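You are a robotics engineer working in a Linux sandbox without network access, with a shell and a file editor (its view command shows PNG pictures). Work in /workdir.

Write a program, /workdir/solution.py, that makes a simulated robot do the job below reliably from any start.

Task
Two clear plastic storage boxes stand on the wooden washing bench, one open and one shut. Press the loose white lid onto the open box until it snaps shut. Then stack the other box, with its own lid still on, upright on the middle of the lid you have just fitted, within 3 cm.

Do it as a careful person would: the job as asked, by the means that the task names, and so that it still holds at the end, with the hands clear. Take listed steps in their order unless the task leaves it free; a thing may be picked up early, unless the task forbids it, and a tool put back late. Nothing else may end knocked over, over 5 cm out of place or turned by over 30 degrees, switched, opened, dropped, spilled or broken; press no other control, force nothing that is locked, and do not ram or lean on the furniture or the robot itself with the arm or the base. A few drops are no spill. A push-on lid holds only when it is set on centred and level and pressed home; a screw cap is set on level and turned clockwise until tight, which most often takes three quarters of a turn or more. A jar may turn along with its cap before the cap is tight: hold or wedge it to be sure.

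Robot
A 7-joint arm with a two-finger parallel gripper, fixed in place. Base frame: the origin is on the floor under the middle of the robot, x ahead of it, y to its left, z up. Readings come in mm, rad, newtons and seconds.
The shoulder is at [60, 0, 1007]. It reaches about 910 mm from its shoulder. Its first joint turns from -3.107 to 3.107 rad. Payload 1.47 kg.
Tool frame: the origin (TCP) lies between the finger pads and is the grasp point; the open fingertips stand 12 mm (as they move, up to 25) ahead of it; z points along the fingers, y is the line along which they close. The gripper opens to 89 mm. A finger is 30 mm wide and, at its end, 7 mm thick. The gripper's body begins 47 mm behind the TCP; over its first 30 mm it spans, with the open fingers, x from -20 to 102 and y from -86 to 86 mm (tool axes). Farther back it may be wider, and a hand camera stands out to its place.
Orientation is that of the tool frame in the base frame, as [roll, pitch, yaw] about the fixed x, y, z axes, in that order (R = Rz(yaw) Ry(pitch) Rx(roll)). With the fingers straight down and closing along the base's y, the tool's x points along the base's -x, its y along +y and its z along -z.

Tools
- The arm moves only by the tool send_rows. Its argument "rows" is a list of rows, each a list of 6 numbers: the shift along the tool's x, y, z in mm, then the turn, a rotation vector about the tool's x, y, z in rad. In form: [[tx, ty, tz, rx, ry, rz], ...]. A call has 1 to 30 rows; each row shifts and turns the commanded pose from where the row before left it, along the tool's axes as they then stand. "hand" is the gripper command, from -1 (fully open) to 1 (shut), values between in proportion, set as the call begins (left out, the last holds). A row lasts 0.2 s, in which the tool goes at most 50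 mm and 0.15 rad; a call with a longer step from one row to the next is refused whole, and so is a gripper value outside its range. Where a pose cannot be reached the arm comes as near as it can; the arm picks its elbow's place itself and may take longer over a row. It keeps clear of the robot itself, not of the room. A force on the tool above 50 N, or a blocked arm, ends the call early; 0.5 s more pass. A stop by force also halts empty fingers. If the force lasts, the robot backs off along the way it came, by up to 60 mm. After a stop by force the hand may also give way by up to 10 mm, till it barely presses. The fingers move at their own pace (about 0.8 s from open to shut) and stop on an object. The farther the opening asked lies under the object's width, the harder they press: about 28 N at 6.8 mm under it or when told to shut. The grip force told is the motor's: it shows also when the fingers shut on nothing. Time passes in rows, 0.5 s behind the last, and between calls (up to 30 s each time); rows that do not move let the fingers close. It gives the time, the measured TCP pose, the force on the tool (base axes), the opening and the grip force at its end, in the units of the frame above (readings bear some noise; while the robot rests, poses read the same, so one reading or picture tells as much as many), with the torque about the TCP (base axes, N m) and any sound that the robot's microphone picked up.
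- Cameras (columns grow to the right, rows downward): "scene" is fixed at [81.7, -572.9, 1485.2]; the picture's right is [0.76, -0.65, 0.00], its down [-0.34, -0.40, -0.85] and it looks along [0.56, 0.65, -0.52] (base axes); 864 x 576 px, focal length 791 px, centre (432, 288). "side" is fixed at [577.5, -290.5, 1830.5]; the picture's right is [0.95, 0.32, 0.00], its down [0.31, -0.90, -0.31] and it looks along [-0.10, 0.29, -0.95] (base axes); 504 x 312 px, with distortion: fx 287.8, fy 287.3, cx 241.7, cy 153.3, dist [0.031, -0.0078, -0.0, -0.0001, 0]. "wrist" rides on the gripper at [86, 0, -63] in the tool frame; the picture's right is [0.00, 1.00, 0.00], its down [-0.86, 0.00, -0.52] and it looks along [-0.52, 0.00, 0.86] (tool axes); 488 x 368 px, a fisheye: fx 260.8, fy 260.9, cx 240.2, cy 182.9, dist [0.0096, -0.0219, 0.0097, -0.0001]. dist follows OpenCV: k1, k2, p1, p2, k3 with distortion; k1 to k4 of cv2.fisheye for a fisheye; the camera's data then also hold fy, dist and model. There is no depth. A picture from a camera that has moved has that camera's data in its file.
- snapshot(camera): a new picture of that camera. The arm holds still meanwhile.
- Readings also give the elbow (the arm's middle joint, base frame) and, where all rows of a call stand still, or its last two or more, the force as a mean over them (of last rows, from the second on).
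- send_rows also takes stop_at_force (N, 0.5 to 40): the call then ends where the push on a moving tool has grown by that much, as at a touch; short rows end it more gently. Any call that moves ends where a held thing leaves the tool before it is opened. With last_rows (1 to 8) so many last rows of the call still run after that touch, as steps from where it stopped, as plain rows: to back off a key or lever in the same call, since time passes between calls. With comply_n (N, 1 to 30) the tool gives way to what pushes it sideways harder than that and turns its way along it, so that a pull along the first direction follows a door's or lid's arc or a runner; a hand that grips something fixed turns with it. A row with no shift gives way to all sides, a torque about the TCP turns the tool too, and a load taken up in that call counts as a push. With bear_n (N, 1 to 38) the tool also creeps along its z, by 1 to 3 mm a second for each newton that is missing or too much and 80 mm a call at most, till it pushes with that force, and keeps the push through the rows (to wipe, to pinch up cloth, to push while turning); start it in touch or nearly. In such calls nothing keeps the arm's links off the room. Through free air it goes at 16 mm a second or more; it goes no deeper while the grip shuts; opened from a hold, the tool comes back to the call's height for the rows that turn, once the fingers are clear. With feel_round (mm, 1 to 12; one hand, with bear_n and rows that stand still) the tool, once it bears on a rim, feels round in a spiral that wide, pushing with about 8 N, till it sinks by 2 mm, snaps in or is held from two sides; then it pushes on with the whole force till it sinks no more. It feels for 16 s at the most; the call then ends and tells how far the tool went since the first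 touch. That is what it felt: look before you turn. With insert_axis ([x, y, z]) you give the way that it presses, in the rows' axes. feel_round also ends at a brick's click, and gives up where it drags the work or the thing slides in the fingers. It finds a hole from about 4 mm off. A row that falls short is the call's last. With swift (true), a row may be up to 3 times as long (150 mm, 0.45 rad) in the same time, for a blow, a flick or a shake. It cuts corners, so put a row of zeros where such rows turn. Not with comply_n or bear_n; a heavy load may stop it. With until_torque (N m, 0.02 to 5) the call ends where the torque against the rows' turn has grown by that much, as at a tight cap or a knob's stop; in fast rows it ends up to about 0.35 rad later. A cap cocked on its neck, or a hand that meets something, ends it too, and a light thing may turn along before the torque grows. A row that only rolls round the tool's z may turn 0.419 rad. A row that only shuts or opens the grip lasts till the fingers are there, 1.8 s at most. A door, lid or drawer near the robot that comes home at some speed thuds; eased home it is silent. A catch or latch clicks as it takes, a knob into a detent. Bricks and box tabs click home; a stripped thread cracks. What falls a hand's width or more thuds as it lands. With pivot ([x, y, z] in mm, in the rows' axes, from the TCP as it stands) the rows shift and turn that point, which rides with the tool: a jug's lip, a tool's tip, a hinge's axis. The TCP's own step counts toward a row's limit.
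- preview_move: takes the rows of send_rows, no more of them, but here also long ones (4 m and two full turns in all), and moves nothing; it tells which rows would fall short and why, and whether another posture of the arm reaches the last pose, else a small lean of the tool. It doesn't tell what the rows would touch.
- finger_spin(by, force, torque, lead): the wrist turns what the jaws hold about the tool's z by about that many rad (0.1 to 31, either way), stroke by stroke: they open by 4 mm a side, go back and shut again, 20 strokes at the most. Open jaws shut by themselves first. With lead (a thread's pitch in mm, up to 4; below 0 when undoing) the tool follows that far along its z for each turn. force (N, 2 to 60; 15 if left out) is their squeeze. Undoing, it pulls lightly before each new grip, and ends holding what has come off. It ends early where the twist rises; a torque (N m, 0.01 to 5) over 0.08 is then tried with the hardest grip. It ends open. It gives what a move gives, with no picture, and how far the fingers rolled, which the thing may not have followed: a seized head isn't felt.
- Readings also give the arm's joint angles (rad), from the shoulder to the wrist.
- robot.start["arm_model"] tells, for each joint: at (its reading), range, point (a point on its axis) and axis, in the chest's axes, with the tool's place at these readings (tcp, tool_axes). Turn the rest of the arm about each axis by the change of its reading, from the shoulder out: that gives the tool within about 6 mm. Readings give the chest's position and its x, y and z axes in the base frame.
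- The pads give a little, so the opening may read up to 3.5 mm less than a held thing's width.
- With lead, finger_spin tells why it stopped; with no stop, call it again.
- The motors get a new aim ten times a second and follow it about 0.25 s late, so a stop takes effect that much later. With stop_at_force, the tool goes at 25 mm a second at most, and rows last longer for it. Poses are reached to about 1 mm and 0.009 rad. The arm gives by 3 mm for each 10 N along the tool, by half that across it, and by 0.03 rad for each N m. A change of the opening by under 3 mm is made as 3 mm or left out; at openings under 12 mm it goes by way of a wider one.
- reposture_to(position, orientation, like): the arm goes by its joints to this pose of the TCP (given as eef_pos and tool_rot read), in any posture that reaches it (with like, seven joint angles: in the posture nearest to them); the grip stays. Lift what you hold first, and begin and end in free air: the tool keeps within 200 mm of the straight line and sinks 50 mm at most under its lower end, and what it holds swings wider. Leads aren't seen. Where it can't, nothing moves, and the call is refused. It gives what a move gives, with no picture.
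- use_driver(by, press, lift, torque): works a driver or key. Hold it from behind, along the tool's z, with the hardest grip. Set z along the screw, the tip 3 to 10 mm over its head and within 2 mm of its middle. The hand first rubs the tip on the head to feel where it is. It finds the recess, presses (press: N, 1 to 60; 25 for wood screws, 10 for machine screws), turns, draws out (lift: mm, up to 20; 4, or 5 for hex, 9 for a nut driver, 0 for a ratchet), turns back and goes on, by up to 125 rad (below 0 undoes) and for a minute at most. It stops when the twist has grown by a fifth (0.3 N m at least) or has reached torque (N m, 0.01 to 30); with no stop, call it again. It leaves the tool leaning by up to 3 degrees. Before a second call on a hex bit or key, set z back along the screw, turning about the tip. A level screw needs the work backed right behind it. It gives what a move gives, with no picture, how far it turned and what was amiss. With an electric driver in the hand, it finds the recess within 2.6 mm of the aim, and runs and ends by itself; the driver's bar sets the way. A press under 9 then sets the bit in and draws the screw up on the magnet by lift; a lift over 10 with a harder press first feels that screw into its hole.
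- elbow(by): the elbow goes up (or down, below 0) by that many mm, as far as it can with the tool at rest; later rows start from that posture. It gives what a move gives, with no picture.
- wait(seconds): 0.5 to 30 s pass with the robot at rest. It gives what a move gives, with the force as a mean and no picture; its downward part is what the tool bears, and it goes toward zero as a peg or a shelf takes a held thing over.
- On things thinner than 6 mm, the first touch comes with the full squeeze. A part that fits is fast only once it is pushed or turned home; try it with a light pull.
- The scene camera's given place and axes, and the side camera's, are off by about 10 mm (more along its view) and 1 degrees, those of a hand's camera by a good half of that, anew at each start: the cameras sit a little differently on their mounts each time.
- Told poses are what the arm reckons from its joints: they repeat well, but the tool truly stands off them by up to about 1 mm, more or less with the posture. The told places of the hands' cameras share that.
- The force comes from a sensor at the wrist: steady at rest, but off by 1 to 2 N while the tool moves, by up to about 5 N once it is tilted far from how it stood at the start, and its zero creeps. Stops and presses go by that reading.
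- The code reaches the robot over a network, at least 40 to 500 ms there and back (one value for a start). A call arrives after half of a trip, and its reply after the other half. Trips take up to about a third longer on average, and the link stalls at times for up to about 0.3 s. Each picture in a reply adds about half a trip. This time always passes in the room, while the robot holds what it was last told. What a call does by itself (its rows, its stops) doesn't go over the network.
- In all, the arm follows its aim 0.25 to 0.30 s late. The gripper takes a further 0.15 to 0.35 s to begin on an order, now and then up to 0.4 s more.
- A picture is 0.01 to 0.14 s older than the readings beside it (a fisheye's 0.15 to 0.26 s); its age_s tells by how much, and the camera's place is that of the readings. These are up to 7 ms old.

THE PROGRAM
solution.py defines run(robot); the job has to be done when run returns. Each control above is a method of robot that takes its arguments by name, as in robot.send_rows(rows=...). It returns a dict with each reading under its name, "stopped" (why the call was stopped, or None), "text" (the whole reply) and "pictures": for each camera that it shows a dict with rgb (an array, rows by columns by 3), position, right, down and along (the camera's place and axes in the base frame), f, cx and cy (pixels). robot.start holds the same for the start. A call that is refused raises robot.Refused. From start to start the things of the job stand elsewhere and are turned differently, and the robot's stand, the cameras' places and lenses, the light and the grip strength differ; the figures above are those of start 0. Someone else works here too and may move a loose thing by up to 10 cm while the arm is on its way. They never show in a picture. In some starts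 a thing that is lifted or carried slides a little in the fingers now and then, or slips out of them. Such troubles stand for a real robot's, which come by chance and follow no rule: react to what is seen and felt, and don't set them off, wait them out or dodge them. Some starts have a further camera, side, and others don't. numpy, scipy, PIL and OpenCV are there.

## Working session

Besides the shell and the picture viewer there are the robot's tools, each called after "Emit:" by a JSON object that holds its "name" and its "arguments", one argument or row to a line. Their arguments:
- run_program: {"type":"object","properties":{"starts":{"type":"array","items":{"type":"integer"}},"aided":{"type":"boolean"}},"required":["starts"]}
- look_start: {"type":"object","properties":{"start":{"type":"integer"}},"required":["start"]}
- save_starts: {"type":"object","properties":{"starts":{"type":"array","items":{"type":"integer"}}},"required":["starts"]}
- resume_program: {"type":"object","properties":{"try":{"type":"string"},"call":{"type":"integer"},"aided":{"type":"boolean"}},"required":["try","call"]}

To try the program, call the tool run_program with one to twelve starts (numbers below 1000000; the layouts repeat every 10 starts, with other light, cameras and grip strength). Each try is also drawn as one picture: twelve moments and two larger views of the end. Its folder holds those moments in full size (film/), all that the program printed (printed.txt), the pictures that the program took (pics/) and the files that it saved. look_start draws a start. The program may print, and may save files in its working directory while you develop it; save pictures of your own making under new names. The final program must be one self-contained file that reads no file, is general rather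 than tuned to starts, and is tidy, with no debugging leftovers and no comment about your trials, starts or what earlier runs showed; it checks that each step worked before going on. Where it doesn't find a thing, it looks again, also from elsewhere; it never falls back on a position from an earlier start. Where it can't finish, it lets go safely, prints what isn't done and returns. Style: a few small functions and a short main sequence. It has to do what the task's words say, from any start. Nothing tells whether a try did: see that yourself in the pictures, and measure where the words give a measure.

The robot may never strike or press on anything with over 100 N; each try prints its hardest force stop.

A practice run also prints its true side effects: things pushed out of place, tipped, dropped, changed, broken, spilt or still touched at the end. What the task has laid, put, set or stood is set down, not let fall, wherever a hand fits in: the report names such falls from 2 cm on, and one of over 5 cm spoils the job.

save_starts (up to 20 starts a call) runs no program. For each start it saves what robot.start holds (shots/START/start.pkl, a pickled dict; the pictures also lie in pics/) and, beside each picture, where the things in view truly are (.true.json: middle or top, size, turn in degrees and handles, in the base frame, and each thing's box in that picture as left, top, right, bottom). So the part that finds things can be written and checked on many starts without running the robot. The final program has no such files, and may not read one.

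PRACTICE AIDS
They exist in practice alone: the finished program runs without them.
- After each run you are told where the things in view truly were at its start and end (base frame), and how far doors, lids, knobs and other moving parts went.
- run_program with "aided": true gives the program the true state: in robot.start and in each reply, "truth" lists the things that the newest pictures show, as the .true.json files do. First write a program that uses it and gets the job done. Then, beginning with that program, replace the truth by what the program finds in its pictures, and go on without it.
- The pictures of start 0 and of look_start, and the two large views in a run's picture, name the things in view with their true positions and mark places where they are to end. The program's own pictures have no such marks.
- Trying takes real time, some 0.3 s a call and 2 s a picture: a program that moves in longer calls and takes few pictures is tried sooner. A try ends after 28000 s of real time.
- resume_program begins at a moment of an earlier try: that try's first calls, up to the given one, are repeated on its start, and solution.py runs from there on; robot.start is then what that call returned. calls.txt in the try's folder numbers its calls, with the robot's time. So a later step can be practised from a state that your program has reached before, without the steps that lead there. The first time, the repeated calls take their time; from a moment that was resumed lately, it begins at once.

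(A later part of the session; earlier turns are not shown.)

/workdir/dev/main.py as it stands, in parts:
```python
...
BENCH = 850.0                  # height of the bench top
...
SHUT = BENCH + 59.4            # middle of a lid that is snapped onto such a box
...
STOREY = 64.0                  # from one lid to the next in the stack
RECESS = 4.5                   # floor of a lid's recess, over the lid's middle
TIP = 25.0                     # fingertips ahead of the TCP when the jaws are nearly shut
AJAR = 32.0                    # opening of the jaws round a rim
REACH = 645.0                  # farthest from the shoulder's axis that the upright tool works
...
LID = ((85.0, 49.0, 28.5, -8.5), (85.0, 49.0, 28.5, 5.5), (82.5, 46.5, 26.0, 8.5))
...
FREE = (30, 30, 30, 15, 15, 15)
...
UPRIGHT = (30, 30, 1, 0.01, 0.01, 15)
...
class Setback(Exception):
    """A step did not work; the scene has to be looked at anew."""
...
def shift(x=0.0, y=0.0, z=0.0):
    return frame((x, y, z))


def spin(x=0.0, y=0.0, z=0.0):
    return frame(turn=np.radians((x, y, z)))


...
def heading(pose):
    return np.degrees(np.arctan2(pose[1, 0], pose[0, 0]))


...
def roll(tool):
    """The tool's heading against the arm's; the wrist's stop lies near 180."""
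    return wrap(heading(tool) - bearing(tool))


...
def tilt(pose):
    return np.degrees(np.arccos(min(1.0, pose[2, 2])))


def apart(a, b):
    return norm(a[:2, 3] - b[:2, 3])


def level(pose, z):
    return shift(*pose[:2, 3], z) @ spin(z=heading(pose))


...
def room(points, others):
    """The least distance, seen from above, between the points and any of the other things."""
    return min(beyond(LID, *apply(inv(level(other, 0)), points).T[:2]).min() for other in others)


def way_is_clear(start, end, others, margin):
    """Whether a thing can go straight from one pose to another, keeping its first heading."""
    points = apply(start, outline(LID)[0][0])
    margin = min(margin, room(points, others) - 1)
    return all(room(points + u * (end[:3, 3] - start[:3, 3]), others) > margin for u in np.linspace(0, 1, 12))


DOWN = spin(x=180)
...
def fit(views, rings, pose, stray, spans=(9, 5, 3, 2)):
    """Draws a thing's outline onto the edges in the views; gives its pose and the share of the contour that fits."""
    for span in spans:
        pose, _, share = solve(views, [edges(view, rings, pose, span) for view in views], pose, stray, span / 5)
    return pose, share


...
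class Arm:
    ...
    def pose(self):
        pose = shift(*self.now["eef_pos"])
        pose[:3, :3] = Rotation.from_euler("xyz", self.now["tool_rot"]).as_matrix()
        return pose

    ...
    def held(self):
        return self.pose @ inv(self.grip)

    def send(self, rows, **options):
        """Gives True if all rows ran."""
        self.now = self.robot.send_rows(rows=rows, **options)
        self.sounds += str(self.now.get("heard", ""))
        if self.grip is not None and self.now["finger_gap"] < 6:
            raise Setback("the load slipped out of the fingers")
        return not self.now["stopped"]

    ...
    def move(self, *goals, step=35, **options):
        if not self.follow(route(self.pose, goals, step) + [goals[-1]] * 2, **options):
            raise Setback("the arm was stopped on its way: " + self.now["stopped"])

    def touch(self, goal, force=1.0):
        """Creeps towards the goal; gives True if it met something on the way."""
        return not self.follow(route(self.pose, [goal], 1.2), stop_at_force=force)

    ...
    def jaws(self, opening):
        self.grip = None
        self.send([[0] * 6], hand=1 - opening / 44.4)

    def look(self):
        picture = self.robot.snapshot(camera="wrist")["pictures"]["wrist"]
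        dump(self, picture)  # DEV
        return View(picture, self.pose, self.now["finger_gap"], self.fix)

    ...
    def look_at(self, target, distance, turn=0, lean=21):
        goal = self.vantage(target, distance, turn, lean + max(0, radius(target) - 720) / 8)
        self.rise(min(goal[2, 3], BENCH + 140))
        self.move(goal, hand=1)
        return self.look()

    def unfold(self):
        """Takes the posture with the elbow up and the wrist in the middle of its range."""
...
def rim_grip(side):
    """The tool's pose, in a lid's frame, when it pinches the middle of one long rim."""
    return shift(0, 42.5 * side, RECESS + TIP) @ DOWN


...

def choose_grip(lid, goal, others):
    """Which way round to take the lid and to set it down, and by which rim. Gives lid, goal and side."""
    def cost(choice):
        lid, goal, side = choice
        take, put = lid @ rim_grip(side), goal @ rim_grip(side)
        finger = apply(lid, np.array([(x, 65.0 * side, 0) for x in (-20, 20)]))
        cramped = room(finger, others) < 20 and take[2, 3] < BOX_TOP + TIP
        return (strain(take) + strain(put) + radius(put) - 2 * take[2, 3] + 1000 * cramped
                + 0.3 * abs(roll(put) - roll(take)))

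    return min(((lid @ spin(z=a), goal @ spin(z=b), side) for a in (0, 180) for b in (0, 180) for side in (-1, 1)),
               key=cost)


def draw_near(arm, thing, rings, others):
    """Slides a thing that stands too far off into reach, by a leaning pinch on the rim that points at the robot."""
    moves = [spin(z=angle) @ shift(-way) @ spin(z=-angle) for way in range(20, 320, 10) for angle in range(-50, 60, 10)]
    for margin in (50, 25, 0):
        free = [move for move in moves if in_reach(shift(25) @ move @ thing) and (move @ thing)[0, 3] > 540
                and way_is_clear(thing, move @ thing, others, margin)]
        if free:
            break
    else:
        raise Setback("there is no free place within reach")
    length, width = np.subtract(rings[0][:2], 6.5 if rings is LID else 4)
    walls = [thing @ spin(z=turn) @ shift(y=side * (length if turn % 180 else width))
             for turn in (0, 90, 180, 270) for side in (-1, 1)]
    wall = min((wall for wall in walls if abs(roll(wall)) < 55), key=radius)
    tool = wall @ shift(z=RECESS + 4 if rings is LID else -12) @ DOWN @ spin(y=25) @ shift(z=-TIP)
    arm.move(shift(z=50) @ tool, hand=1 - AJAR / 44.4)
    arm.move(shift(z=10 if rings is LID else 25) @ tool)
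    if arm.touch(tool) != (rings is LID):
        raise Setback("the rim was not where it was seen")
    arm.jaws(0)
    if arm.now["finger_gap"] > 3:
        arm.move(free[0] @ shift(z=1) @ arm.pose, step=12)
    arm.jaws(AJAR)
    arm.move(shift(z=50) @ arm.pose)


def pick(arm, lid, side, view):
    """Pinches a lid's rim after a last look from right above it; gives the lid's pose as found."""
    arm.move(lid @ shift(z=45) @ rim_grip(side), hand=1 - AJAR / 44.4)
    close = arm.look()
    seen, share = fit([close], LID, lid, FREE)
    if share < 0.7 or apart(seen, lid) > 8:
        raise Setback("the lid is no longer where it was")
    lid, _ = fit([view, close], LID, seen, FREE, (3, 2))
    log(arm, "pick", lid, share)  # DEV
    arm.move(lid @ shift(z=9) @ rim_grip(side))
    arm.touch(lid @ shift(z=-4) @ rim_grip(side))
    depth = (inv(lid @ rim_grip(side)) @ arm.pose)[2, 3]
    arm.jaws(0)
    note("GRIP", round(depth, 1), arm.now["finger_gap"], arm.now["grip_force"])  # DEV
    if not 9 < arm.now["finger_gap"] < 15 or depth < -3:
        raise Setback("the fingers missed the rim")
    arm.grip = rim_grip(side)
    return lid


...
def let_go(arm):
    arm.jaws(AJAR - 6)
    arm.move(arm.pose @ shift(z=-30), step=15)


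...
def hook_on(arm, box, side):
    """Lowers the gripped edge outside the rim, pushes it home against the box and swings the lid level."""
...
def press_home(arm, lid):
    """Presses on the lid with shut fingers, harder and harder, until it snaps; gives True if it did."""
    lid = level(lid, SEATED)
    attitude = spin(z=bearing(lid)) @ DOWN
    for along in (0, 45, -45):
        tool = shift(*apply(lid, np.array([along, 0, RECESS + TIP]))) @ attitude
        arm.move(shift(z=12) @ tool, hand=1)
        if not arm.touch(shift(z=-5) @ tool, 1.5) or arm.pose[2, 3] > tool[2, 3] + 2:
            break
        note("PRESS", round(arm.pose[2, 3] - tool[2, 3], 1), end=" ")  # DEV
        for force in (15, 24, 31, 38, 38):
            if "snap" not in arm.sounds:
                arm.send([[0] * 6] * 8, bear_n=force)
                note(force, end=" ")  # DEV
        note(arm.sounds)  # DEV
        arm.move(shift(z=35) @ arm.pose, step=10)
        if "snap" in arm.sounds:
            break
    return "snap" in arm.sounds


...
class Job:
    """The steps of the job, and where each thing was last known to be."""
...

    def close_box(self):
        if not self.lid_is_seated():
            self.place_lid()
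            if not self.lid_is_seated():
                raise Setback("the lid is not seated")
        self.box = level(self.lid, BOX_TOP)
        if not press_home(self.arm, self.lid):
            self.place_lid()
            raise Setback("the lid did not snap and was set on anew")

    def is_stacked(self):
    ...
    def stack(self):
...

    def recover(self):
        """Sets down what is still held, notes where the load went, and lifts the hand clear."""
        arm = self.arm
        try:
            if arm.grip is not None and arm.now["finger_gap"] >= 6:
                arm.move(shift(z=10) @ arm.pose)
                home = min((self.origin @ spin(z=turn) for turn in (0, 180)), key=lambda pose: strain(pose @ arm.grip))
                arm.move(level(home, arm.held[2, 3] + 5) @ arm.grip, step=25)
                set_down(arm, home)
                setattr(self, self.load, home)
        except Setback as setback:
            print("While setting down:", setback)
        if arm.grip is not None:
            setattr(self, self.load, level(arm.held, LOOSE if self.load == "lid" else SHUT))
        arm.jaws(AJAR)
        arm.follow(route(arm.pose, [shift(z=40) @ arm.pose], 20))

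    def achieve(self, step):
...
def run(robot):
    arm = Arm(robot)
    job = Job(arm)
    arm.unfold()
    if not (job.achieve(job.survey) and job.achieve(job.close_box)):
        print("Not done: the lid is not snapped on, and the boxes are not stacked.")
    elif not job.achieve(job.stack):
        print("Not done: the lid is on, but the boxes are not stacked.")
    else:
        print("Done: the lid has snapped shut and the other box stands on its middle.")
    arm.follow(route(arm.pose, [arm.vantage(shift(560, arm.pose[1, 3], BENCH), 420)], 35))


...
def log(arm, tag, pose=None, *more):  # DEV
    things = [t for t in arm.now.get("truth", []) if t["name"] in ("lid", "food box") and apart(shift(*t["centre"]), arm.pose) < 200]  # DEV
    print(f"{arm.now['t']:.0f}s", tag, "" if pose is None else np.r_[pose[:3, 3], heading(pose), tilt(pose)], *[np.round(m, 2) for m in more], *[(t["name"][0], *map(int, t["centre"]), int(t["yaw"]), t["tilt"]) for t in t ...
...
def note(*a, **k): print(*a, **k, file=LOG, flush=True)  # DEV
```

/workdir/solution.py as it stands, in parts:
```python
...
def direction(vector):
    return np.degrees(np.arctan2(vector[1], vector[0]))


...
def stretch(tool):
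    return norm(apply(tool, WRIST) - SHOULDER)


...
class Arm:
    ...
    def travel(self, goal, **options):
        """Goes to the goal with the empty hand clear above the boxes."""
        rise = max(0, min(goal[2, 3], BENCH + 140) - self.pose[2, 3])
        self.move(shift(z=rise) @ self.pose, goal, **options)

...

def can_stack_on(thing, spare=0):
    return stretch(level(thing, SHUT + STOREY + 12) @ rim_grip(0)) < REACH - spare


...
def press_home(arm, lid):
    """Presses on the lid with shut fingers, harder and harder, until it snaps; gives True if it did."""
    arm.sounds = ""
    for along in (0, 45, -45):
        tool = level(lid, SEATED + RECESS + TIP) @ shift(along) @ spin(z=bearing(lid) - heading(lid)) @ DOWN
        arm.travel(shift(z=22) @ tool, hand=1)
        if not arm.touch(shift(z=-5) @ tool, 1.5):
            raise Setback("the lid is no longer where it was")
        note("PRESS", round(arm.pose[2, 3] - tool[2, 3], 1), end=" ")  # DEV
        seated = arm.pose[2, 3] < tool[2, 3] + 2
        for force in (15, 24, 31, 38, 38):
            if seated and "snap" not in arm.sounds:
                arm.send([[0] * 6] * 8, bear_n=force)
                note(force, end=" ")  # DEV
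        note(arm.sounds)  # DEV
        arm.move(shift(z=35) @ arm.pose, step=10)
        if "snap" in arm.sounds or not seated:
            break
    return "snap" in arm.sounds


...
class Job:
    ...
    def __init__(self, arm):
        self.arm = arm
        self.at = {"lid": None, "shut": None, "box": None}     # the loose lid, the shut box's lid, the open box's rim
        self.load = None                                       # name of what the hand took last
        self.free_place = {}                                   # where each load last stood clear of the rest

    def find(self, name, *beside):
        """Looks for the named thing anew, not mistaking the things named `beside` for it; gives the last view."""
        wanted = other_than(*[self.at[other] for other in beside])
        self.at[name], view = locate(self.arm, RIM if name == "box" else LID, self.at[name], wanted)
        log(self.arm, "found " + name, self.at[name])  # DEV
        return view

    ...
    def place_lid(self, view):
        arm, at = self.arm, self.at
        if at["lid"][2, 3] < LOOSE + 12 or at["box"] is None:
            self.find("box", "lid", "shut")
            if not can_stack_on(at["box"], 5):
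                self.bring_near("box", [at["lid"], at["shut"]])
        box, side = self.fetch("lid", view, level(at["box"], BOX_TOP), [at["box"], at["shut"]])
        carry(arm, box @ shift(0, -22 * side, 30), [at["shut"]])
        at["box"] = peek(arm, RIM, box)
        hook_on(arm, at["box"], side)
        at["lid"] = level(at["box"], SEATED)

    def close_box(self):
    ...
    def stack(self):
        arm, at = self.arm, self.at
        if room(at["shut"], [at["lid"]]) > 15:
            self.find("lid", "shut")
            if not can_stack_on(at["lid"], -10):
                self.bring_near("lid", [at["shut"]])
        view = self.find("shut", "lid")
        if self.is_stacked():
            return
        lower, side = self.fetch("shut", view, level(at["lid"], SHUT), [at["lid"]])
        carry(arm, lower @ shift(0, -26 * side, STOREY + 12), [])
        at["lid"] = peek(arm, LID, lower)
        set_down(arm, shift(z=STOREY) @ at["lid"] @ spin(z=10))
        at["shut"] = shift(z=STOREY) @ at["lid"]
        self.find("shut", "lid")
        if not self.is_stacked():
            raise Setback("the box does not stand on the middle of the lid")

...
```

```bash
cd /workdir && cp solution.py dev/main.py && cat > dev/expC.py <<'E'

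def T(arm, name, near):
    t = min((t for t in arm.now["truth"] if t["name"] == name), key=lambda t: apart(shift(*t["centre"]), near))
    return shift(*t["centre"]) @ spin(z=t["yaw"]), t["tilt"]

def run(robot):
    arm = Arm(robot)
    arm.unfold()
    arm.look_at(shift(600, -120, BENCH), 420); arm.send([[0]*6])
    for what, home, z0, up, t0 in (("box", shift(610, -270), SHUT, 75, 0), ("lid", shift(600, 0), 863.3, 55, 3.3)):
        lid, tl = T(arm, "lid", home)
        out = []; quiet = 0
        for k in range(6):
            lid, tl = T(arm, "lid", lid)
            if tl > 8 or quiet > 1: break
            lid = level(lid, z0); lid = lid @ spin(z=180 * (lid[1, 0] < 0)) @ spin(y=-t0)
            g = lid @ rim_grip(1)
            arm.move(shift(z=30) @ g, hand=1 - AJAR / 44.4); arm.touch(shift(z=-4) @ g); arm.jaws(9 * (k % 2))
            if arm.now["finger_gap"] < 9.5: out.append("miss"); break
            arm.grip = rim_grip(1)
            H = level(home @ spin(z=90), z0) @ spin(y=-t0) @ arm.grip
            try:
                arm.move(shift(z=up) @ arm.pose, *[shift(0, w, up) @ H for w in (-40, 40) * 5], shift(0, 0, up) @ H, shift(z=8) @ H, step=20)
                out.append("ok"); quiet += 1
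                arm.touch(shift(z=-3) @ H); lid = arm.held
            except Setback:
                h = arm.held; arm.jaws(AJAR)
                l, tl = T(arm, "lid", h); lid = l
                out.append(f"F{k%2}h{h[2,3]-z0:.0f}:{(l[:2,3]-h[:2,3]).round().astype(int).tolist()}z{l[2,3]:.0f}y{(heading(l)-heading(h)+90)%180-90:.0f}t{tl}".replace(" ", ""))
            arm.jaws(AJAR); arm.move(shift(z=30) @ arm.pose)
        print(what, *out)
        if quiet > 1: break
        arm.move(shift(z=60) @ arm.pose)
E
cat dev/main.py dev/expC.py > solution.py
```

```text
(no output)
```

Emit:
{"name": "run_program", "arguments": {
  "starts": [0,2,3,6,7,12],
  "aided": true
}}

```text
start 0: the program ran to its end; ended at 67 s after 22 calls; force stops 0; side effects: none; picture: runs/016_start0/film.png
truly, at the start (base frame, mm): food box middle [588.0, 264.0, 880.0], turned -111.0 degrees; food box middle [649.0, -270.0, 880.0], turned -90.0 degrees; lid middle [610.0, -30.0, 863.0], turned -90.0 degrees; lid middle [649.0, -270.0, 909.0], turned -90.0 degrees
truly, at the end (base frame, mm): food box middle [588.0, 264.0, 880.0], turned -111.0 degrees; food box middle [610.0, -271.0, 880.0], turned -90.0 degrees; lid middle [610.0, -30.0, 863.0], turned -90.0 degrees; lid middle [610.0, -271.0, 909.0], turned -90.0 degrees; torch crank middle [849.0, -305.0, 915.0], turned to 0.0 degrees (shut 0.0, open 360.0); torch switch middle [869.0, -361.0, 898.0], slid to 0.0 (shut 0.0, open 8.0); dynamo torch middle [869.0, -333.0, 875.0], turned -90.0 degrees; linen napkin middle [890.0, -70.0, 851.0], its own corners [[751.0, 46.0, 851.0], [775.0, -209.0, 851.0], [1028.0, -183.0, 851.0], [1003.0, 67.0, 851.0]], 98% lying open; soap flaker crank middle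 [843.0, -580.0, 948.0], turned to 0.0 degrees (shut 0.0, open 360.0)
truly, parts that move: torch crank turns from 0 (shut) to 360 (open) degrees: 0 at the start, 0 to 0 on the way, 0 at the end; torch switch slides from 0 (shut) to 8 (open) mm: 0 at the start, 0 to 0 on the way, 0 at the end; soap flaker crank turns from 0 (shut) to 360 (open) degrees: 0 at the start, 0 to 0 on the way, 0 at the end; flake drawer slides from 0 (shut) to 80 (open) mm: 0 at the start, 0 to 0 on the way, 0 at the end
box ok ok

start 2: the program ran to its end; ended at 66 s after 21 calls; force stops 0; side effects: none; picture: runs/016_start2/film.png
truly, at the start (base frame, mm): food box middle [617.0, 264.0, 880.0], turned 169.0 degrees; food box middle [664.0, -270.0, 880.0], turned -90.0 degrees; lid middle [610.0, -30.0, 863.0], turned -90.0 degrees
truly, at the end (base frame, mm): food box middle [617.0, 264.0, 880.0], turned 169.0 degrees; food box middle [610.0, -270.0, 880.0], turned -90.0 degrees; lid middle [610.0, -30.0, 863.0], turned -90.0 degrees; lid middle [610.0, -270.0, 909.0], turned -90.0 degrees; torch crank middle [864.0, -305.0, 915.0], turned to 0.0 degrees (shut 0.0, open 360.0); torch switch middle [884.0, -361.0, 898.0], slid to 0.0 (shut 0.0, open 8.0); dynamo torch middle [884.0, -333.0, 875.0], turned -90.0 degrees; linen napkin middle [890.0, -70.0, 851.0], its own corners [[751.0, 46.0, 851.0], [775.0, -209.0, 851.0], [1028.0, -183.0, 851.0], [1003.0, 67.0, 851.0]], 98% lying open
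truly, parts that move: torch crank turns from 0 (shut) to 360 (open) degrees: 0 at the start, 0 to 0 on the way, 0 at the end; torch switch slides from 0 (shut) to 8 (open) mm: 0 at the start, 0 to 0 on the way, 0 at the end; soap flaker crank turns from 0 (shut) to 360 (open) degrees: 0 at the start, 0 to 0 on the way, 0 at the end; flake drawer slides from 0 (shut) to 80 (open) mm: 0 at the start, 0 to 0 on the way, 0 at the end
box ok ok

start 3: the program ran to its end; ended at 69 s after 22 calls; force stops 0; side effects: none; picture: runs/016_start3/film.png
truly, at the start (base frame, mm): food box middle [591.0, 379.0, 880.0], turned 33.0 degrees; food box middle [611.0, -220.0, 880.0], turned -90.0 degrees; lid middle [560.0, 20.0, 863.0], turned -90.0 degrees
truly, at the end (base frame, mm): food box middle [591.0, 379.0, 880.0], turned 33.0 degrees; food box middle [610.0, -271.0, 880.0], turned -90.0 degrees; lid middle [560.0, 20.0, 863.0], turned -90.0 degrees; lid middle [610.0, -271.0, 909.0], turned -90.0 degrees; torch crank middle [811.0, -255.0, 915.0], turned to 0.0 degrees (shut 0.0, open 360.0); torch switch middle [831.0, -311.0, 898.0], slid to 0.0 (shut 0.0, open 8.0); dynamo torch middle [831.0, -283.0, 875.0], turned -90.0 degrees; soap flaker crank middle [793.0, -530.0, 948.0], turned to 0.0 degrees (shut 0.0, open 360.0); linen napkin middle [840.0, -20.0, 851.0], its own corners [[701.0, 96.0, 851.0], [725.0, -159.0, 851.0], [978.0, -133.0, 851.0], [953.0, 117.0, 851.0]], 98% lying open; flake drawer middle [871.0, -530.0, 877.0], slid to 0.0 (shut 0.0, open 80.0); rechargeable battery middle [998.0, -260.0, 875.0], turned -90.0 degrees; rechargeable battery middle [998.0, -320.0, 875.0], turned -90.0 degrees
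truly, parts that move: torch crank turns from 0 (shut) to 360 (open) degrees: 0 at the start, 0 to 0 on the way, 0 at the end; torch switch slides from 0 (shut) to 8 (open) mm: 0 at the start, 0 to 0 on the way, 0 at the end; soap flaker crank turns from 0 (shut) to 360 (open) degrees: 0 at the start, 0 to 0 on the way, 0 at the end; grater drum turns from 0 (shut) to 360 (open) degrees: 0 at the start, 0 to 0 on the way, 0 at the end; flake drawer slides from 0 (shut) to 80 (open) mm: 0 at the start, 0 to 0 on the way, 0 at the end
box ok ok

start 6: the program ran to its end; ended at 67 s after 21 calls; force stops 0; side effects: none; picture: runs/016_start6/film.png
truly, at the start (base frame, mm): food box middle [609.0, 324.0, 880.0], turned 149.0 degrees; food box middle [580.0, -270.0, 880.0], turned -90.0 degrees; lid middle [610.0, -30.0, 863.0], turned -90.0 degrees
truly, at the end (base frame, mm): food box middle [609.0, 324.0, 880.0], turned 149.0 degrees; food box middle [611.0, -269.0, 880.0], turned -90.0 degrees; lid middle [610.0, -30.0, 863.0], turned -90.0 degrees; lid middle [611.0, -269.0, 909.0], turned -90.0 degrees; torch crank middle [780.0, -305.0, 915.0], turned to 0.0 degrees (shut 0.0, open 360.0); torch switch middle [800.0, -361.0, 898.0], slid to 0.0 (shut 0.0, open 8.0); dynamo torch middle [800.0, -332.0, 875.0], turned -90.0 degrees; linen napkin middle [890.0, -70.0, 851.0], its own corners [[751.0, 46.0, 851.0], [775.0, -208.0, 851.0], [1028.0, -183.0, 851.0], [1003.0, 67.0, 851.0]], 98% lying open; soap flaker crank middle [843.0, -580.0, 948.0], turned to 0.0 degrees (shut 0.0, open 360.0)
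truly, parts that move: torch crank turns from 0 (shut) to 360 (open) degrees: 0 at the start, 0 to 0 on the way, 0 at the end; torch switch slides from 0 (shut) to 8 (open) mm: 0 at the start, 0 to 0 on the way, 0 at the end; soap flaker crank turns from 0 (shut) to 360 (open) degrees: 0 at the start, 0 to 0 on the way, 0 at the end
box ok ok

start 7: the program ran to its end; ended at 67 s after 21 calls; force stops 0; side effects: none; picture: runs/016_start7/film.png
truly, at the start (base frame, mm): food box middle [822.0, 156.0, 880.0], turned -101.0 degrees; food box middle [650.0, -270.0, 880.0], turned -90.0 degrees; lid middle [610.0, -30.0, 863.0], turned -90.0 degrees; lid middle [650.0, -270.0, 909.0], turned -90.0 degrees
truly, at the end (base frame, mm): food box middle [822.0, 156.0, 880.0], turned -101.0 degrees; food box middle [610.0, -270.0, 880.0], turned -90.0 degrees; lid middle [610.0, -30.0, 863.0], turned -90.0 degrees; lid middle [610.0, -270.0, 909.0], turned -90.0 degrees; torch crank middle [850.0, -305.0, 915.0], turned to 0.0 degrees (shut 0.0, open 360.0); torch switch middle [870.0, -361.0, 898.0], slid to 0.0 (shut 0.0, open 8.0); dynamo torch middle [870.0, -333.0, 875.0], turned -90.0 degrees; linen napkin middle [890.0, -70.0, 851.0], its own corners [[751.0, 46.0, 851.0], [775.0, -209.0, 851.0], [1028.0, -183.0, 851.0], [1003.0, 67.0, 851.0]], 98% lying open; soap flaker crank middle [843.0, -580.0, 948.0], turned to 0.0 degrees (shut 0.0, open 360.0)
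truly, parts that move: torch crank turns from 0 (shut) to 360 (open) degrees: 0 at the start, 0 to 0 on the way, 0 at the end; torch switch slides from 0 (shut) to 8 (open) mm: 0 at the start, 0 to 0 on the way, 0 at the end; soap flaker crank turns from 0 (shut) to 360 (open) degrees: 0 at the start, 0 to 0 on the way, 0 at the end; flake drawer slides from 0 (shut) to 80 (open) mm: 0 at the start, 0 to 0 on the way, 0 at the end
box ok ok

start 12: the program ran to its end; ended at 86 s after 29 calls; force stops 0; side effects: none; picture: runs/016_start12/film.png
truly, at the start (base frame, mm): food box middle [617.0, 264.0, 880.0], turned 169.0 degrees; food box middle [664.0, -270.0, 880.0], turned -90.0 degrees; lid middle [610.0, -30.0, 863.0], turned -90.0 degrees; lid middle [664.0, -270.0, 909.0], turned -90.0 degrees
truly, at the end (base frame, mm): food box middle [617.0, 264.0, 880.0], turned 169.0 degrees; food box middle [610.0, -270.0, 880.0], turned -90.0 degrees; lid middle [610.0, -30.0, 863.0], turned -90.0 degrees; lid middle [610.0, -270.0, 909.0], turned -90.0 degrees; torch crank middle [864.0, -305.0, 915.0], turned to 0.0 degrees (shut 0.0, open 360.0); torch switch middle [884.0, -361.0, 898.0], slid to 0.0 (shut 0.0, open 8.0); dynamo torch middle [884.0, -332.0, 875.0], turned -90.0 degrees; linen napkin middle [890.0, -70.0, 851.0], its own corners [[751.0, 46.0, 851.0], [775.0, -208.0, 851.0], [1028.0, -183.0, 851.0], [1003.0, 67.0, 851.0]], 98% lying open
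truly, parts that move: torch crank turns from 0 (shut) to 360 (open) degrees: 0 at the start, 0 to 0 on the way, 0 at the end; torch switch slides from 0 (shut) to 8 (open) mm: 0 at the start, 0 to 0 on the way, 0 at the end; soap flaker crank turns from 0 (shut) to 360 (open) degrees: 0 at the start, 0 to 0 on the way, 0 at the end; grater drum turns from 0 (shut) to 360 (open) degrees: 0 at the start, 0 to 0 on the way, 0 at the end; flake drawer slides from 0 (shut) to 80 (open) mm: 0 at the start, 0 to 0 on the way, 0 at the end
box ok F1h75:[-25,4]z909y7t0 ok
```

```bash
cd /workdir && sed -i 's/for what, home, z0, up, t0 in (("box", shift(610, -270), SHUT, 75, 0), ("lid", shift(600, 0), 863.3, 55, 3.3)):/for what, home, z0, up, t0 in (("lid", shift(600, 0), 863.3, 60, 3.3),):/; s/for k in range(6):/for k in range(12):/; s/quiet > 1/quiet > 4/; s/arm.look_at(shift(600, -120, BENCH), 420)/arm.look_at(shift(500, 0, BENCH), 300)/' dev/expC.py && cat dev/main.py dev/expC.py > solution.py
```

```text
(no output)
```

Emit:
{"name": "run_program", "arguments": {
  "starts": [0,2,3],
  "aided": true
}}

```text
start 0: the program ran to its end; ended at 229 s after 92 calls; force stops 0; side effects: none; picture: runs/017_start0/film.png
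truly, at the start (base frame, mm): food box middle [588.0, 264.0, 880.0], turned -111.0 degrees; food box middle [649.0, -270.0, 880.0], turned -90.0 degrees; lid middle [610.0, -30.0, 863.0], turned -90.0 degrees; lid middle [649.0, -270.0, 909.0], turned -90.0 degrees
truly, at the end (base frame, mm): food box middle [588.0, 264.0, 880.0], turned -111.0 degrees; food box middle [649.0, -270.0, 880.0], turned -90.0 degrees; lid middle [601.0, 0.0, 863.0], turned -90.0 degrees; lid middle [649.0, -270.0, 909.0], turned -90.0 degrees; linen napkin middle [890.0, -70.0, 851.0], its own corners [[751.0, 46.0, 851.0], [775.0, -209.0, 851.0], [1028.0, -183.0, 851.0], [1003.0, 67.0, 851.0]], 98% lying open; torch crank middle [849.0, -305.0, 915.0], turned to 0.0 degrees (shut 0.0, open 360.0)
truly, parts that move: torch crank turns from 0 (shut) to 360 (open) degrees: 0 at the start, 0 to 0 on the way, 0 at the end; torch switch slides from 0 (shut) to 8 (open) mm: 0 at the start, 0 to 0 on the way, 0 at the end; peg jaw turns from 0 (shut) to 20 (open) degrees: -0 at the start, -0 to -0 on the way, -0 at the end
lid F0h60:[-20,-12]z863y3t3 F1h60:[-43,24]z863y3t3 F0h60:[42,-8]z863y-1t3 F1h60:[17,30]z863y-1t3 F0h59:[30,0]z863y-0t3 ok F0h60:[30,-15]z863y1t3 F1h60:[-2,-14]z863y10t3 F0h59:[-3,-7]z863y-2t3 F1h54:[-4,2]z863y-0t3 F0h60:[-3,-35]z863y1t3 ok

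start 2: the program ran to its end; ended at 225 s after 93 calls; force stops 0; side effects: none; picture: runs/017_start2/film.png
truly, at the start (base frame, mm): food box middle [617.0, 264.0, 880.0], turned 169.0 degrees; food box middle [664.0, -270.0, 880.0], turned -90.0 degrees; lid middle [610.0, -30.0, 863.0], turned -90.0 degrees
truly, at the end (base frame, mm): food box middle [617.0, 264.0, 880.0], turned 169.0 degrees; food box middle [664.0, -270.0, 880.0], turned -90.0 degrees; lid middle [591.0, -32.0, 863.0], turned -86.0 degrees; lid middle [664.0, -270.0, 909.0], turned -90.0 degrees; linen napkin middle [890.0, -70.0, 851.0], its own corners [[751.0, 46.0, 851.0], [775.0, -209.0, 851.0], [1028.0, -183.0, 851.0], [1003.0, 67.0, 851.0]], 98% lying open; torch crank middle [864.0, -305.0, 915.0], turned to 0.0 degrees (shut 0.0, open 360.0)
truly, parts that move: torch crank turns from 0 (shut) to 360 (open) degrees: 0 at the start, 0 to 0 on the way, 0 at the end
lid F0h60:[-4,11]z863y-1t3 F1h60:[-19,42]z863y2t3 F0h54:[-4,1]z863y1t3 F1h61:[-16,23]z863y1t3 F0h54:[0,2]z863y0t3 ok ok F1h9:[-16,3]z863y5t3 F0h59:[-34,37]z863y4t3 F1h60:[-47,36]z863y4t3 F0h60:[-14,5]z863y-1t3 F1h60:[-9,-14]z863y4t3

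start 3: the program ran to its end; ended at 100 s after 39 calls; force stops 0; side effects: none; picture: runs/017_start3/film.png
truly, at the start (base frame, mm): food box middle [591.0, 379.0, 880.0], turned 33.0 degrees; food box middle [611.0, -220.0, 880.0], turned -90.0 degrees; lid middle [560.0, 20.0, 863.0], turned -90.0 degrees
truly, at the end (base frame, mm): food box middle [591.0, 379.0, 880.0], turned 33.0 degrees; food box middle [611.0, -220.0, 880.0], turned -90.0 degrees; lid middle [578.0, -28.0, 863.0], turned -85.0 degrees; lid middle [611.0, -220.0, 909.0], turned -90.0 degrees; linen napkin middle [840.0, -20.0, 851.0], its own corners [[701.0, 96.0, 851.0], [725.0, -159.0, 851.0], [978.0, -133.0, 851.0], [953.0, 117.0, 851.0]], 98% lying open; torch crank middle [811.0, -255.0, 915.0], turned to 0.0 degrees (shut 0.0, open 360.0); dynamo torch middle [831.0, -283.0, 875.0], turned -90.0 degrees; torch switch middle [831.0, -311.0, 898.0], slid to 0.0 (shut 0.0, open 8.0)
truly, parts that move: torch crank turns from 0 (shut) to 360 (open) degrees: 0 at the start, 0 to 0 on the way, 0 at the end; torch switch slides from 0 (shut) to 8 (open) mm: 0 at the start, 0 to 0 on the way, 0 at the end; stain spray trigger turns from 0 (shut) to 18 (open) degrees: -0 at the start, -0 to -0 on the way, -0 at the end
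lid F0h59:[-4,3]z863y-0t3 F1h60:[4,-15]z863y3t3 ok F0h2:[19,-1]z865y-1t5 F1h60:[-22,-16]z863y6t3 miss
```

```bash
cd /workdir && cp dev/main.py solution.py; ls runs/011_start0 runs/011_start0/pics | head -60; cat runs/011_start0/printed.txt | cut -c1-200 | head -20; grep -c . runs/011_start0/calls.txt; sed -n 20,45p runs/011_start0/calls.txt | tr '\n' ';'
```

```text
runs/011_start0:
calls.txt
film
film.png
pics
printed.txt
solution.py

runs/011_start0/pics:
000_scene.json
000_scene.png
000_side.json
000_side.png
000_wrist.json
000_wrist.png
005_wrist.json
005_wrist.png
008_wrist.json
008_wrist.png
012_wrist.json
012_wrist.png
016_wrist.json
016_wrist.png
020_wrist.json
020_wrist.png
025_wrist.json
025_wrist.png
029_wrist.json
029_wrist.png
033_wrist.json
033_wrist.png
036_wrist.json
036_wrist.png
040_wrist.json
040_wrist.png
043_wrist.json
043_wrist.png
047_wrist.json
047_wrist.png
061_wrist.json
061_wrist.png
064_wrist.json
064_wrist.png
068_wrist.json
068_wrist.png
078_wrist.json
078_wrist.png
089_wrist.json
089_wrist.png
095_wrist.json
095_wrist.png
098_wrist.json
098_wrist.png
102_wrist.json
102_wrist.png
105_wrist.json
105_wrist.png
109_wrist.json
109_wrist.png
112_wrist.json
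CAL [ 3.9 -3.2  4.2] [-0.5  0.4  0.2] 0.976878612716763
46s box [588.9 263.7 911.7  68.8   0. ] ('f', 588, 264, 880, -111, 0)
50s found lid [610.7 -30.4 863.8  89.5   3.5] ('l', 610, -30, 863, -90, 3)
55s pick [610.5 -30.3 863.5  89.7   3.3] 0.82 ('l', 610, -30, 863, -90, 3)
GRIP -0.3 12.0 27.7
close_box: the load slipped out of the fingers
64s setback  ('l', 603, 22, 863, -108, 3)
72s box [588.8 263.9 911.6  68.8   0. ] ('f', 588, 264, 880, -111, 0)
76s found lid [604.4  22.3 863.7  71.7   3.3] ('l', 603, 22, 863, -108, 3)
80s pick [604.2  22.2 863.6  71.8   3.4] 0.82 ('l', 603, 22, 863, -108, 3)
GRIP -0.3 12.0 27.9
HELD [-0.  -2.1 -3.8] [-2.7  0.5 -0. ] 0.71
93s peek [588.4 264.5 911.6  68.6   0. ] 1.0 [ 0.4  0.5 -0. ] -0.16 ('f', 588, 264, 880, -111, 0) ('l', 618, 253, 965, -111, 25)
101s hooked  ('f', 588, 264, 880, -111, 0) ('l', 592, 263, 918, -111, 2)
109s seated? [595.9 258.1 915.5  69.9   9.1] ('f', 588, 264, 880, -111, 0) ('l', 597, 261, 915, -111, 10)
close_box: the lid is not seated
109s setback  ('f', 588, 264, 880, -111, 0) ('l', 597, 261, 915, -111, 10)
115s seated? [596.3 259.8 916.   68.9   7.1] ('f', 588, 264, 880, -111, 0) ('l', 597, 261, 915, -111, 10)
130s found lid [598.2 261.3 915.3  68.2  10.5] ('f', 588, 264, 880, -111, 0) ('l', 597, 261, 915, -111, 10)
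135s pick [598.  261.1 915.1  68.3  10.4] 0.89 ('f', 588, 264, 880, -111, 0) ('l', 597, 261, 915, -111, 10)
373
20 29.9 s snapshot;21 34.0 s send_rows;22 34.8 s send_rows;23 35.1 s snapshot;24 38.3 s send_rows;25 39.2 s send_rows;26 39.4 s snapshot;27 42.7 s send_rows;28 43.6 s send_rows;29 43.7 s snapshot;30 45.2 s send_rows;31 46.1 s send_rows;32 46.3 s snapshot;33 49.1 s send_rows;34 50.0 s send_rows;35 50.1 s snapshot;36 54.5 s send_rows;37 55.4 s send_rows;38 55.6 s snapshot;39 57.0 s send_rows;40 59.6 s send_rows;41 61.1 s send_rows;42 62.3 s send_rows;43 63.9 s send_rows;44 65.4 s send_rows;45 66.7 s send_rows;
```

```bash
cd /workdir && cat runs/011_start0/printed.txt | cut -c1-170 | sed -n 21,42p; grep snapshot runs/011_start0/calls.txt | sed -n 20,40p | tr '\n' ';'; python3 - <<'E'
import cv2,glob,numpy as np
fs=sorted(glob.glob('runs/011_start0/pics/*_wrist.png'))
print([f.split('/')[-1][:3] for f in fs])
E
```

```text
GRIP -0.3 12.0 27.9
close_box: the load slipped out of the fingers
142s setback  ('f', 588, 264, 880, -111, 0) ('l', 602, 258, 915, -111, 11)
148s seated? [603.7 258.  914.8  68.2  13.1] ('f', 588, 264, 880, -111, 0) ('l', 602, 258, 915, -111, 11)
close_box: a lid was not found
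246s setback  ('f', 649, -270, 880, -90, 0) ('l', 649, -270, 909, -90, 0)
286s seated? [603.2 258.3 914.2  68.   13.4] ('f', 588, 264, 880, -111, 0) ('l', 602, 258, 915, -111, 11)
322s found lid [603.2 257.8 914.   68.   13.8] ('f', 588, 264, 880, -111, 0) ('l', 602, 258, 915, -111, 11)
327s pick [603.  257.9 914.2  68.3  11.9] 0.89 ('f', 588, 264, 880, -111, 0) ('l', 602, 258, 915, -111, 11)
GRIP -0.5 12.0 27.8
close_box: the load slipped out of the fingers
336s setback  ('f', 588, 264, 880, -111, 0) ('l', 688, 215, 901, -106, 106)
432s seated? [731.7 199.8 862.   72.5   0.3]
436s box [589.1 263.8 911.5  68.5   0. ]
448s found lid [732.  201.7 860.3  72.7   0.8]
close_box: the rim was not where it was seen
455s setback 
462s box [589.3 263.8 911.7  68.5   0. ]
507s found lid [731.7 199.8 861.9  72.5   0.2]
close_box: the rim was not where it was seen
513s setback 
520s box [589.2 263.9 911.5  68.5   0. ]
83 122.0 s snapshot;86 126.1 s snapshot;89 130.1 s snapshot;92 135.1 s snapshot;101 148.5 s snapshot;105 153.4 s snapshot;108 157.4 s snapshot;111 163.8 s snapshot;114 167.8 s snapshot;117 172.2 s snapshot;120 176.4 s snapshot;123 180.8 s snapshot;126 184.8 s snapshot;129 189.1 s snapshot;132 193.8 s snapshot;135 197.6 s snapshot;138 201.9 s snapshot;141 205.8 s snapshot;144 210.0 s snapshot;147 214.3 s snapshot;150 219.3 s snapshot;['000', '005', '008', '012', '016', '020', '025', '029', '033', '036', '040', '043', '047', '061', '064', '068', '078', '089', '095', '098', '102', '105', '109', '112', '123', '128', '131', '135', '138', '142', '145', '148', '152', '155', '159', '162', '165', '169', '172', '175', '179', '182', '185', '189', '192', '195', '199', '204', '208', '211', '214', '218', '221', '224', '227', '231', '234', '237', '240', '244', '247', '250', '254', '257',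 '269', '273', '276', '279', '283', '286', '289', '292', '295', '299', '302', '305', '308', '311', '315', '318', '321', '324', '327', '330', '334', '337', '340', '343', '346', '350', '354', '363', '366', '370', '374', '377', '380', '383', '386', '389', '393', '396', '399', '408', '411']
```

```bash
cd /workdir && python3 - <<'E'
import cv2,glob,numpy as np
ims=[cv2.imread(f'runs/011_start0/pics/{n}_wrist.png') for n in ('047','354','363','350')]
cv2.imwrite('dev/o.png',np.vstack([np.hstack(ims[:2]),np.hstack(ims[2:])]))
E
awk '$2>330 && $2<460' runs/011_start0/calls.txt | awk 'NR<6 || NR>66' | tr '\n' ';'
```

```text
223 330.9 s send_rows;224 332.4 s send_rows;225 333.7 s send_rows;226 334.8 s send_rows;227 336.5 s send_rows;289 419.9 s send_rows;290 420.1 s snapshot;291 422.9 s send_rows;292 423.8 s send_rows;293 424.0 s snapshot;294 426.7 s send_rows;295 427.6 s send_rows;296 427.7 s snapshot;297 430.6 s send_rows;298 431.5 s send_rows;299 431.6 s snapshot;300 434.6 s send_rows;301 435.5 s send_rows;302 435.7 s snapshot;303 438.0 s send_rows;304 438.9 s send_rows;305 439.1 s snapshot;306 441.1 s send_rows;307 443.3 s send_rows;308 444.2 s send_rows;309 444.4 s snapshot;310 447.4 s send_rows;311 448.2 s send_rows;312 448.4 s snapshot;313 451.2 s send_rows;314 452.5 s send_rows;315 454.9 s send_rows;316 455.8 s send_rows;317 457.1 s send_rows;318 458.4 s send_rows;
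```

View /workdir/dev/o.png

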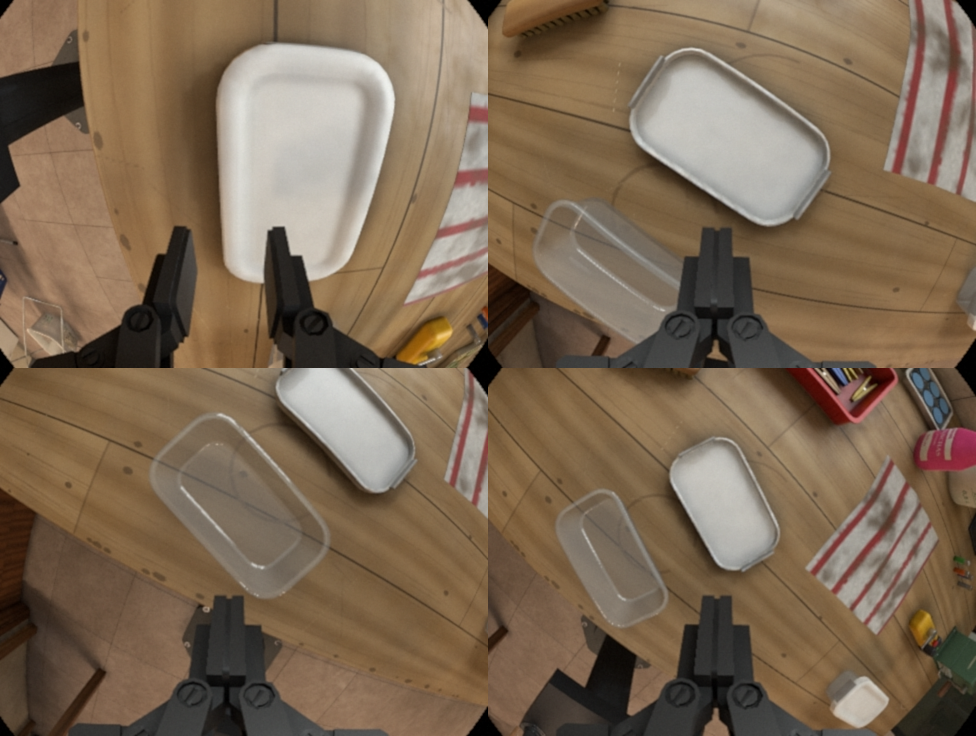

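```bash
cd /workdir && python3 - <<'E'
s=open('solution.py').read()
a=s.index('def can_stack_on'); b=s.index('def choose_grip')
s=s[:a]+'''def stacking_stretch(thing):
    """How far the arm has to stretch to stack a box on the thing."""
    return min(stretch(level(thing, SHUT + STOREY + 12) @ rim_grip(side)) for side in (-1, 1))


'''+s[b:]
a=s.index('def draw_near'); b=s.index('def pick(')
s=s[:a]+'''def pinch_leaning(arm, thing, rings, least):
    """Pinches the rim that points at the robot with a corner of the fingertips, leaning as far as the reach asks."""
    walls = [thing @ spin(z=turn) @ shift(y=side * (78 if turn % 180 else 42))
             for turn in (0, 90, 180, 270) for side in (-1, 1)]
    tools = [wall @ shift(z=RECESS if rings is LID else -20) @ DOWN @ spin(y=lean) @ shift(15, 0, -TIP)
             for lean in range(least, 75, 5) for wall in sorted(walls, key=stretch) if abs(roll(wall)) < 50]
    tool = next((tool for tool in tools if stretch(tool @ shift(z=-55)) < REACH - 5), None)
    if tool is None:
        raise Setback("it is out of reach")
    arm.travel(shift(z=20) @ tool @ shift(z=-35), hand=1 - AJAR / 44.4)
    seen, share = fit([arm.look()], rings, thing, FREE if rings is LID else UPRIGHT)
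    log(arm, "lean", seen, share, tilt(tool @ DOWN))  # DEV
    if share < 0.6 or apart(seen, thing) > 8:
        raise Setback("it is no longer where it was")
    arm.move(shift(z=25) @ tool, step=10)
    touched = arm.touch(shift(z=-10 * (rings is LID)) @ tool)
    arm.jaws(0)
    note("LEAN", touched, arm.now["finger_gap"], (arm.pose - tool)[:3, 3])  # DEV
    if touched != (rings is LID):
        let_go(arm)
        raise Setback("the rim was not where it was seen")


def draw_near(arm, thing, rings, others):
    """Slides a thing that is out of easy reach to a free place nearer by; gives its new pose."""
    def cost(move):
        cramped = sum(not way_is_clear(thing, move @ thing, others, margin) for margin in (25, 50))
        return (norm(move[:3, 3]) + 10 * max(0, stacking_stretch(move @ thing) - REACH + 30) + 30 * cramped
                + 10 * max(0, 40 - room(move @ thing, others)))

    moves = [spin(z=angle) @ shift(way) @ spin(z=-angle) for way in range(30, 300, 15) for angle in range(90, 271, 10)]
    moves = [move for move in moves if (move @ thing)[0, 3] > 540 and way_is_clear(thing, move @ thing, others, 5)]
    if not moves:
        raise Setback("there is no free place within reach")
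    move = min(moves, key=cost)
    pinch_leaning(arm, thing, rings, 10)
    note("DRAW", move[:2, 3])  # DEV
    arm.move(shift(z=1) @ arm.pose, move @ shift(z=1) @ arm.pose, step=12)
    let_go(arm)
    return move @ thing


def push_back(arm, box, home):
    """Pushes a box by its wall, with both fingertips, along whichever of its axes brings it nearest to its home."""
    sides = [level(box, BENCH + 30) @ spin(z=turn) @ shift(-(41 if turn % 180 else 77)) for turn in (0, 90, 180, 270)]
    wall = max((side for side in sides if abs(roll(side)) < 70), key=lambda side: side[:2, 0] @ (home - box)[:2, 3])
    way = wall[:2, 0] @ (home - box)[:2, 3]
    tool = spin(y=-70) @ DOWN @ shift(-15, 0, -TIP) 
    tool = shift(z=12) @ tool
    arm.travel(wall @ shift(-50, 0, 110) @ tool, hand=0)
    arm.move(wall @ shift(-25) @ tool, step=15)
    arm.move(wall @ shift(way - 5) @ tool, step=5, stop_at_force=8)
    arm.move(wall @ shift(way - 50) @ tool, wall @ shift(way - 70, 0, 130) @ tool, step=20)
    return wall @ shift(way - 5) @ inv(wall)


'''+s[b:]
s=s.replace('''    arm.sounds = ""
    for along in (0, 45, -45):''','''    for along in (0, 45, -45):''')
s=s.replace('''        arm.move(shift(z=35) @ arm.pose, step=10)
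''','''        arm.move(shift(z=45) @ arm.pose, step=10, slack=np.inf)
''')
s=s.replace('''        self.free_place = {}  ''','''        self.home = None                                       # where the open box stood, if it was drawn nearer
        self.free_place = {}  ''')
s=s.replace('''            if not can_stack_on(at["box"], 5):
                self.bring_near''','''            if stacking_stretch(at["box"]) > REACH - 5:
                self.home = at["box"] if self.home is None else self.home
                self.bring_near''')
s=s.replace('''            if not can_stack_on(at["lid"], -10):
                self.bring_near''','''            if stacking_stretch(at["lid"]) > REACH + 5:
                self.home = at["lid"] if self.home is None else self.home
                self.bring_near''')
s=s.replace('''        hook_on(arm, at["box"], side)
''','''        hook_on(arm, at["box"], side)
        arm.sounds = ""
''')
s=s.replace('''    def close_box(self):
        view''','''    def close_box(self):
        if "snap" in self.arm.sounds:
            return
        view''')
s=s.replace('''    def recover(self):''','''    def put_back(self):
        at = self.at
        self.stack()
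        while self.home is not None and apart(at["lid"], self.home) > 30:
            move = push_back(self.arm, at["lid"], self.home)
            at["lid"], at["shut"] = move @ at["lid"], move @ at["shut"]
            self.find("shut", "lid")
            if not self.is_stacked():
                raise Setback("the stack is not where it was pushed")

    def recover(self):''')
s=s.replace("elif not job.achieve(job.stack):","elif not job.achieve(job.put_back):")
s=s.replace('box @ shift(0, -22 * side, 30)','box @ shift(0, -20 * side, 26)')
s=s.replace('''            raise Setback("the load slipped out of the fingers")''','''            note("SLIP at", np.r_[self.held[:3, 3], heading(self.held), tilt(self.held)])  # DEV
            raise Setback("the load slipped out of the fingers")''')
open('solution.py','w').write(s)
E
cp solution.py dev/main.py
cat > dev/expD.py <<'E'

_carry = carry
def carry(arm, goal, others):
    _carry(arm, goal, others)
    if goal[2, 3] > 930:
        ahead = (goal - shift(600, 0))[:3, 3] * (1, 1, 0); ahead /= norm(ahead)
        across = min((shift(*goal[:3, 3]) @ spin(z=direction(ahead) + t) for t in (0, 180)), key=lambda p: abs(roll(p @ arm.grip) - roll(arm.pose)))
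        side = np.sign(arm.grip[1, 3])
        while True:
            arm.move(*[p @ arm.grip for p in (goal @ shift(0, 35 * side), goal, across, shift(*-ahead * 200) @ across, across, goal)], step=25)

def run(robot):
    arm = Arm(robot); job = Job(arm); arm.unfold()
    global print
    print = lambda *a, **k: __import__("builtins").print(*a, **k) if "file" in k else None
    job.achieve(job.survey); job.achieve(job.close_box)
TRIES = 14
E
cat dev/main.py dev/expD.py > solution.py
```

```text
(no output)
```

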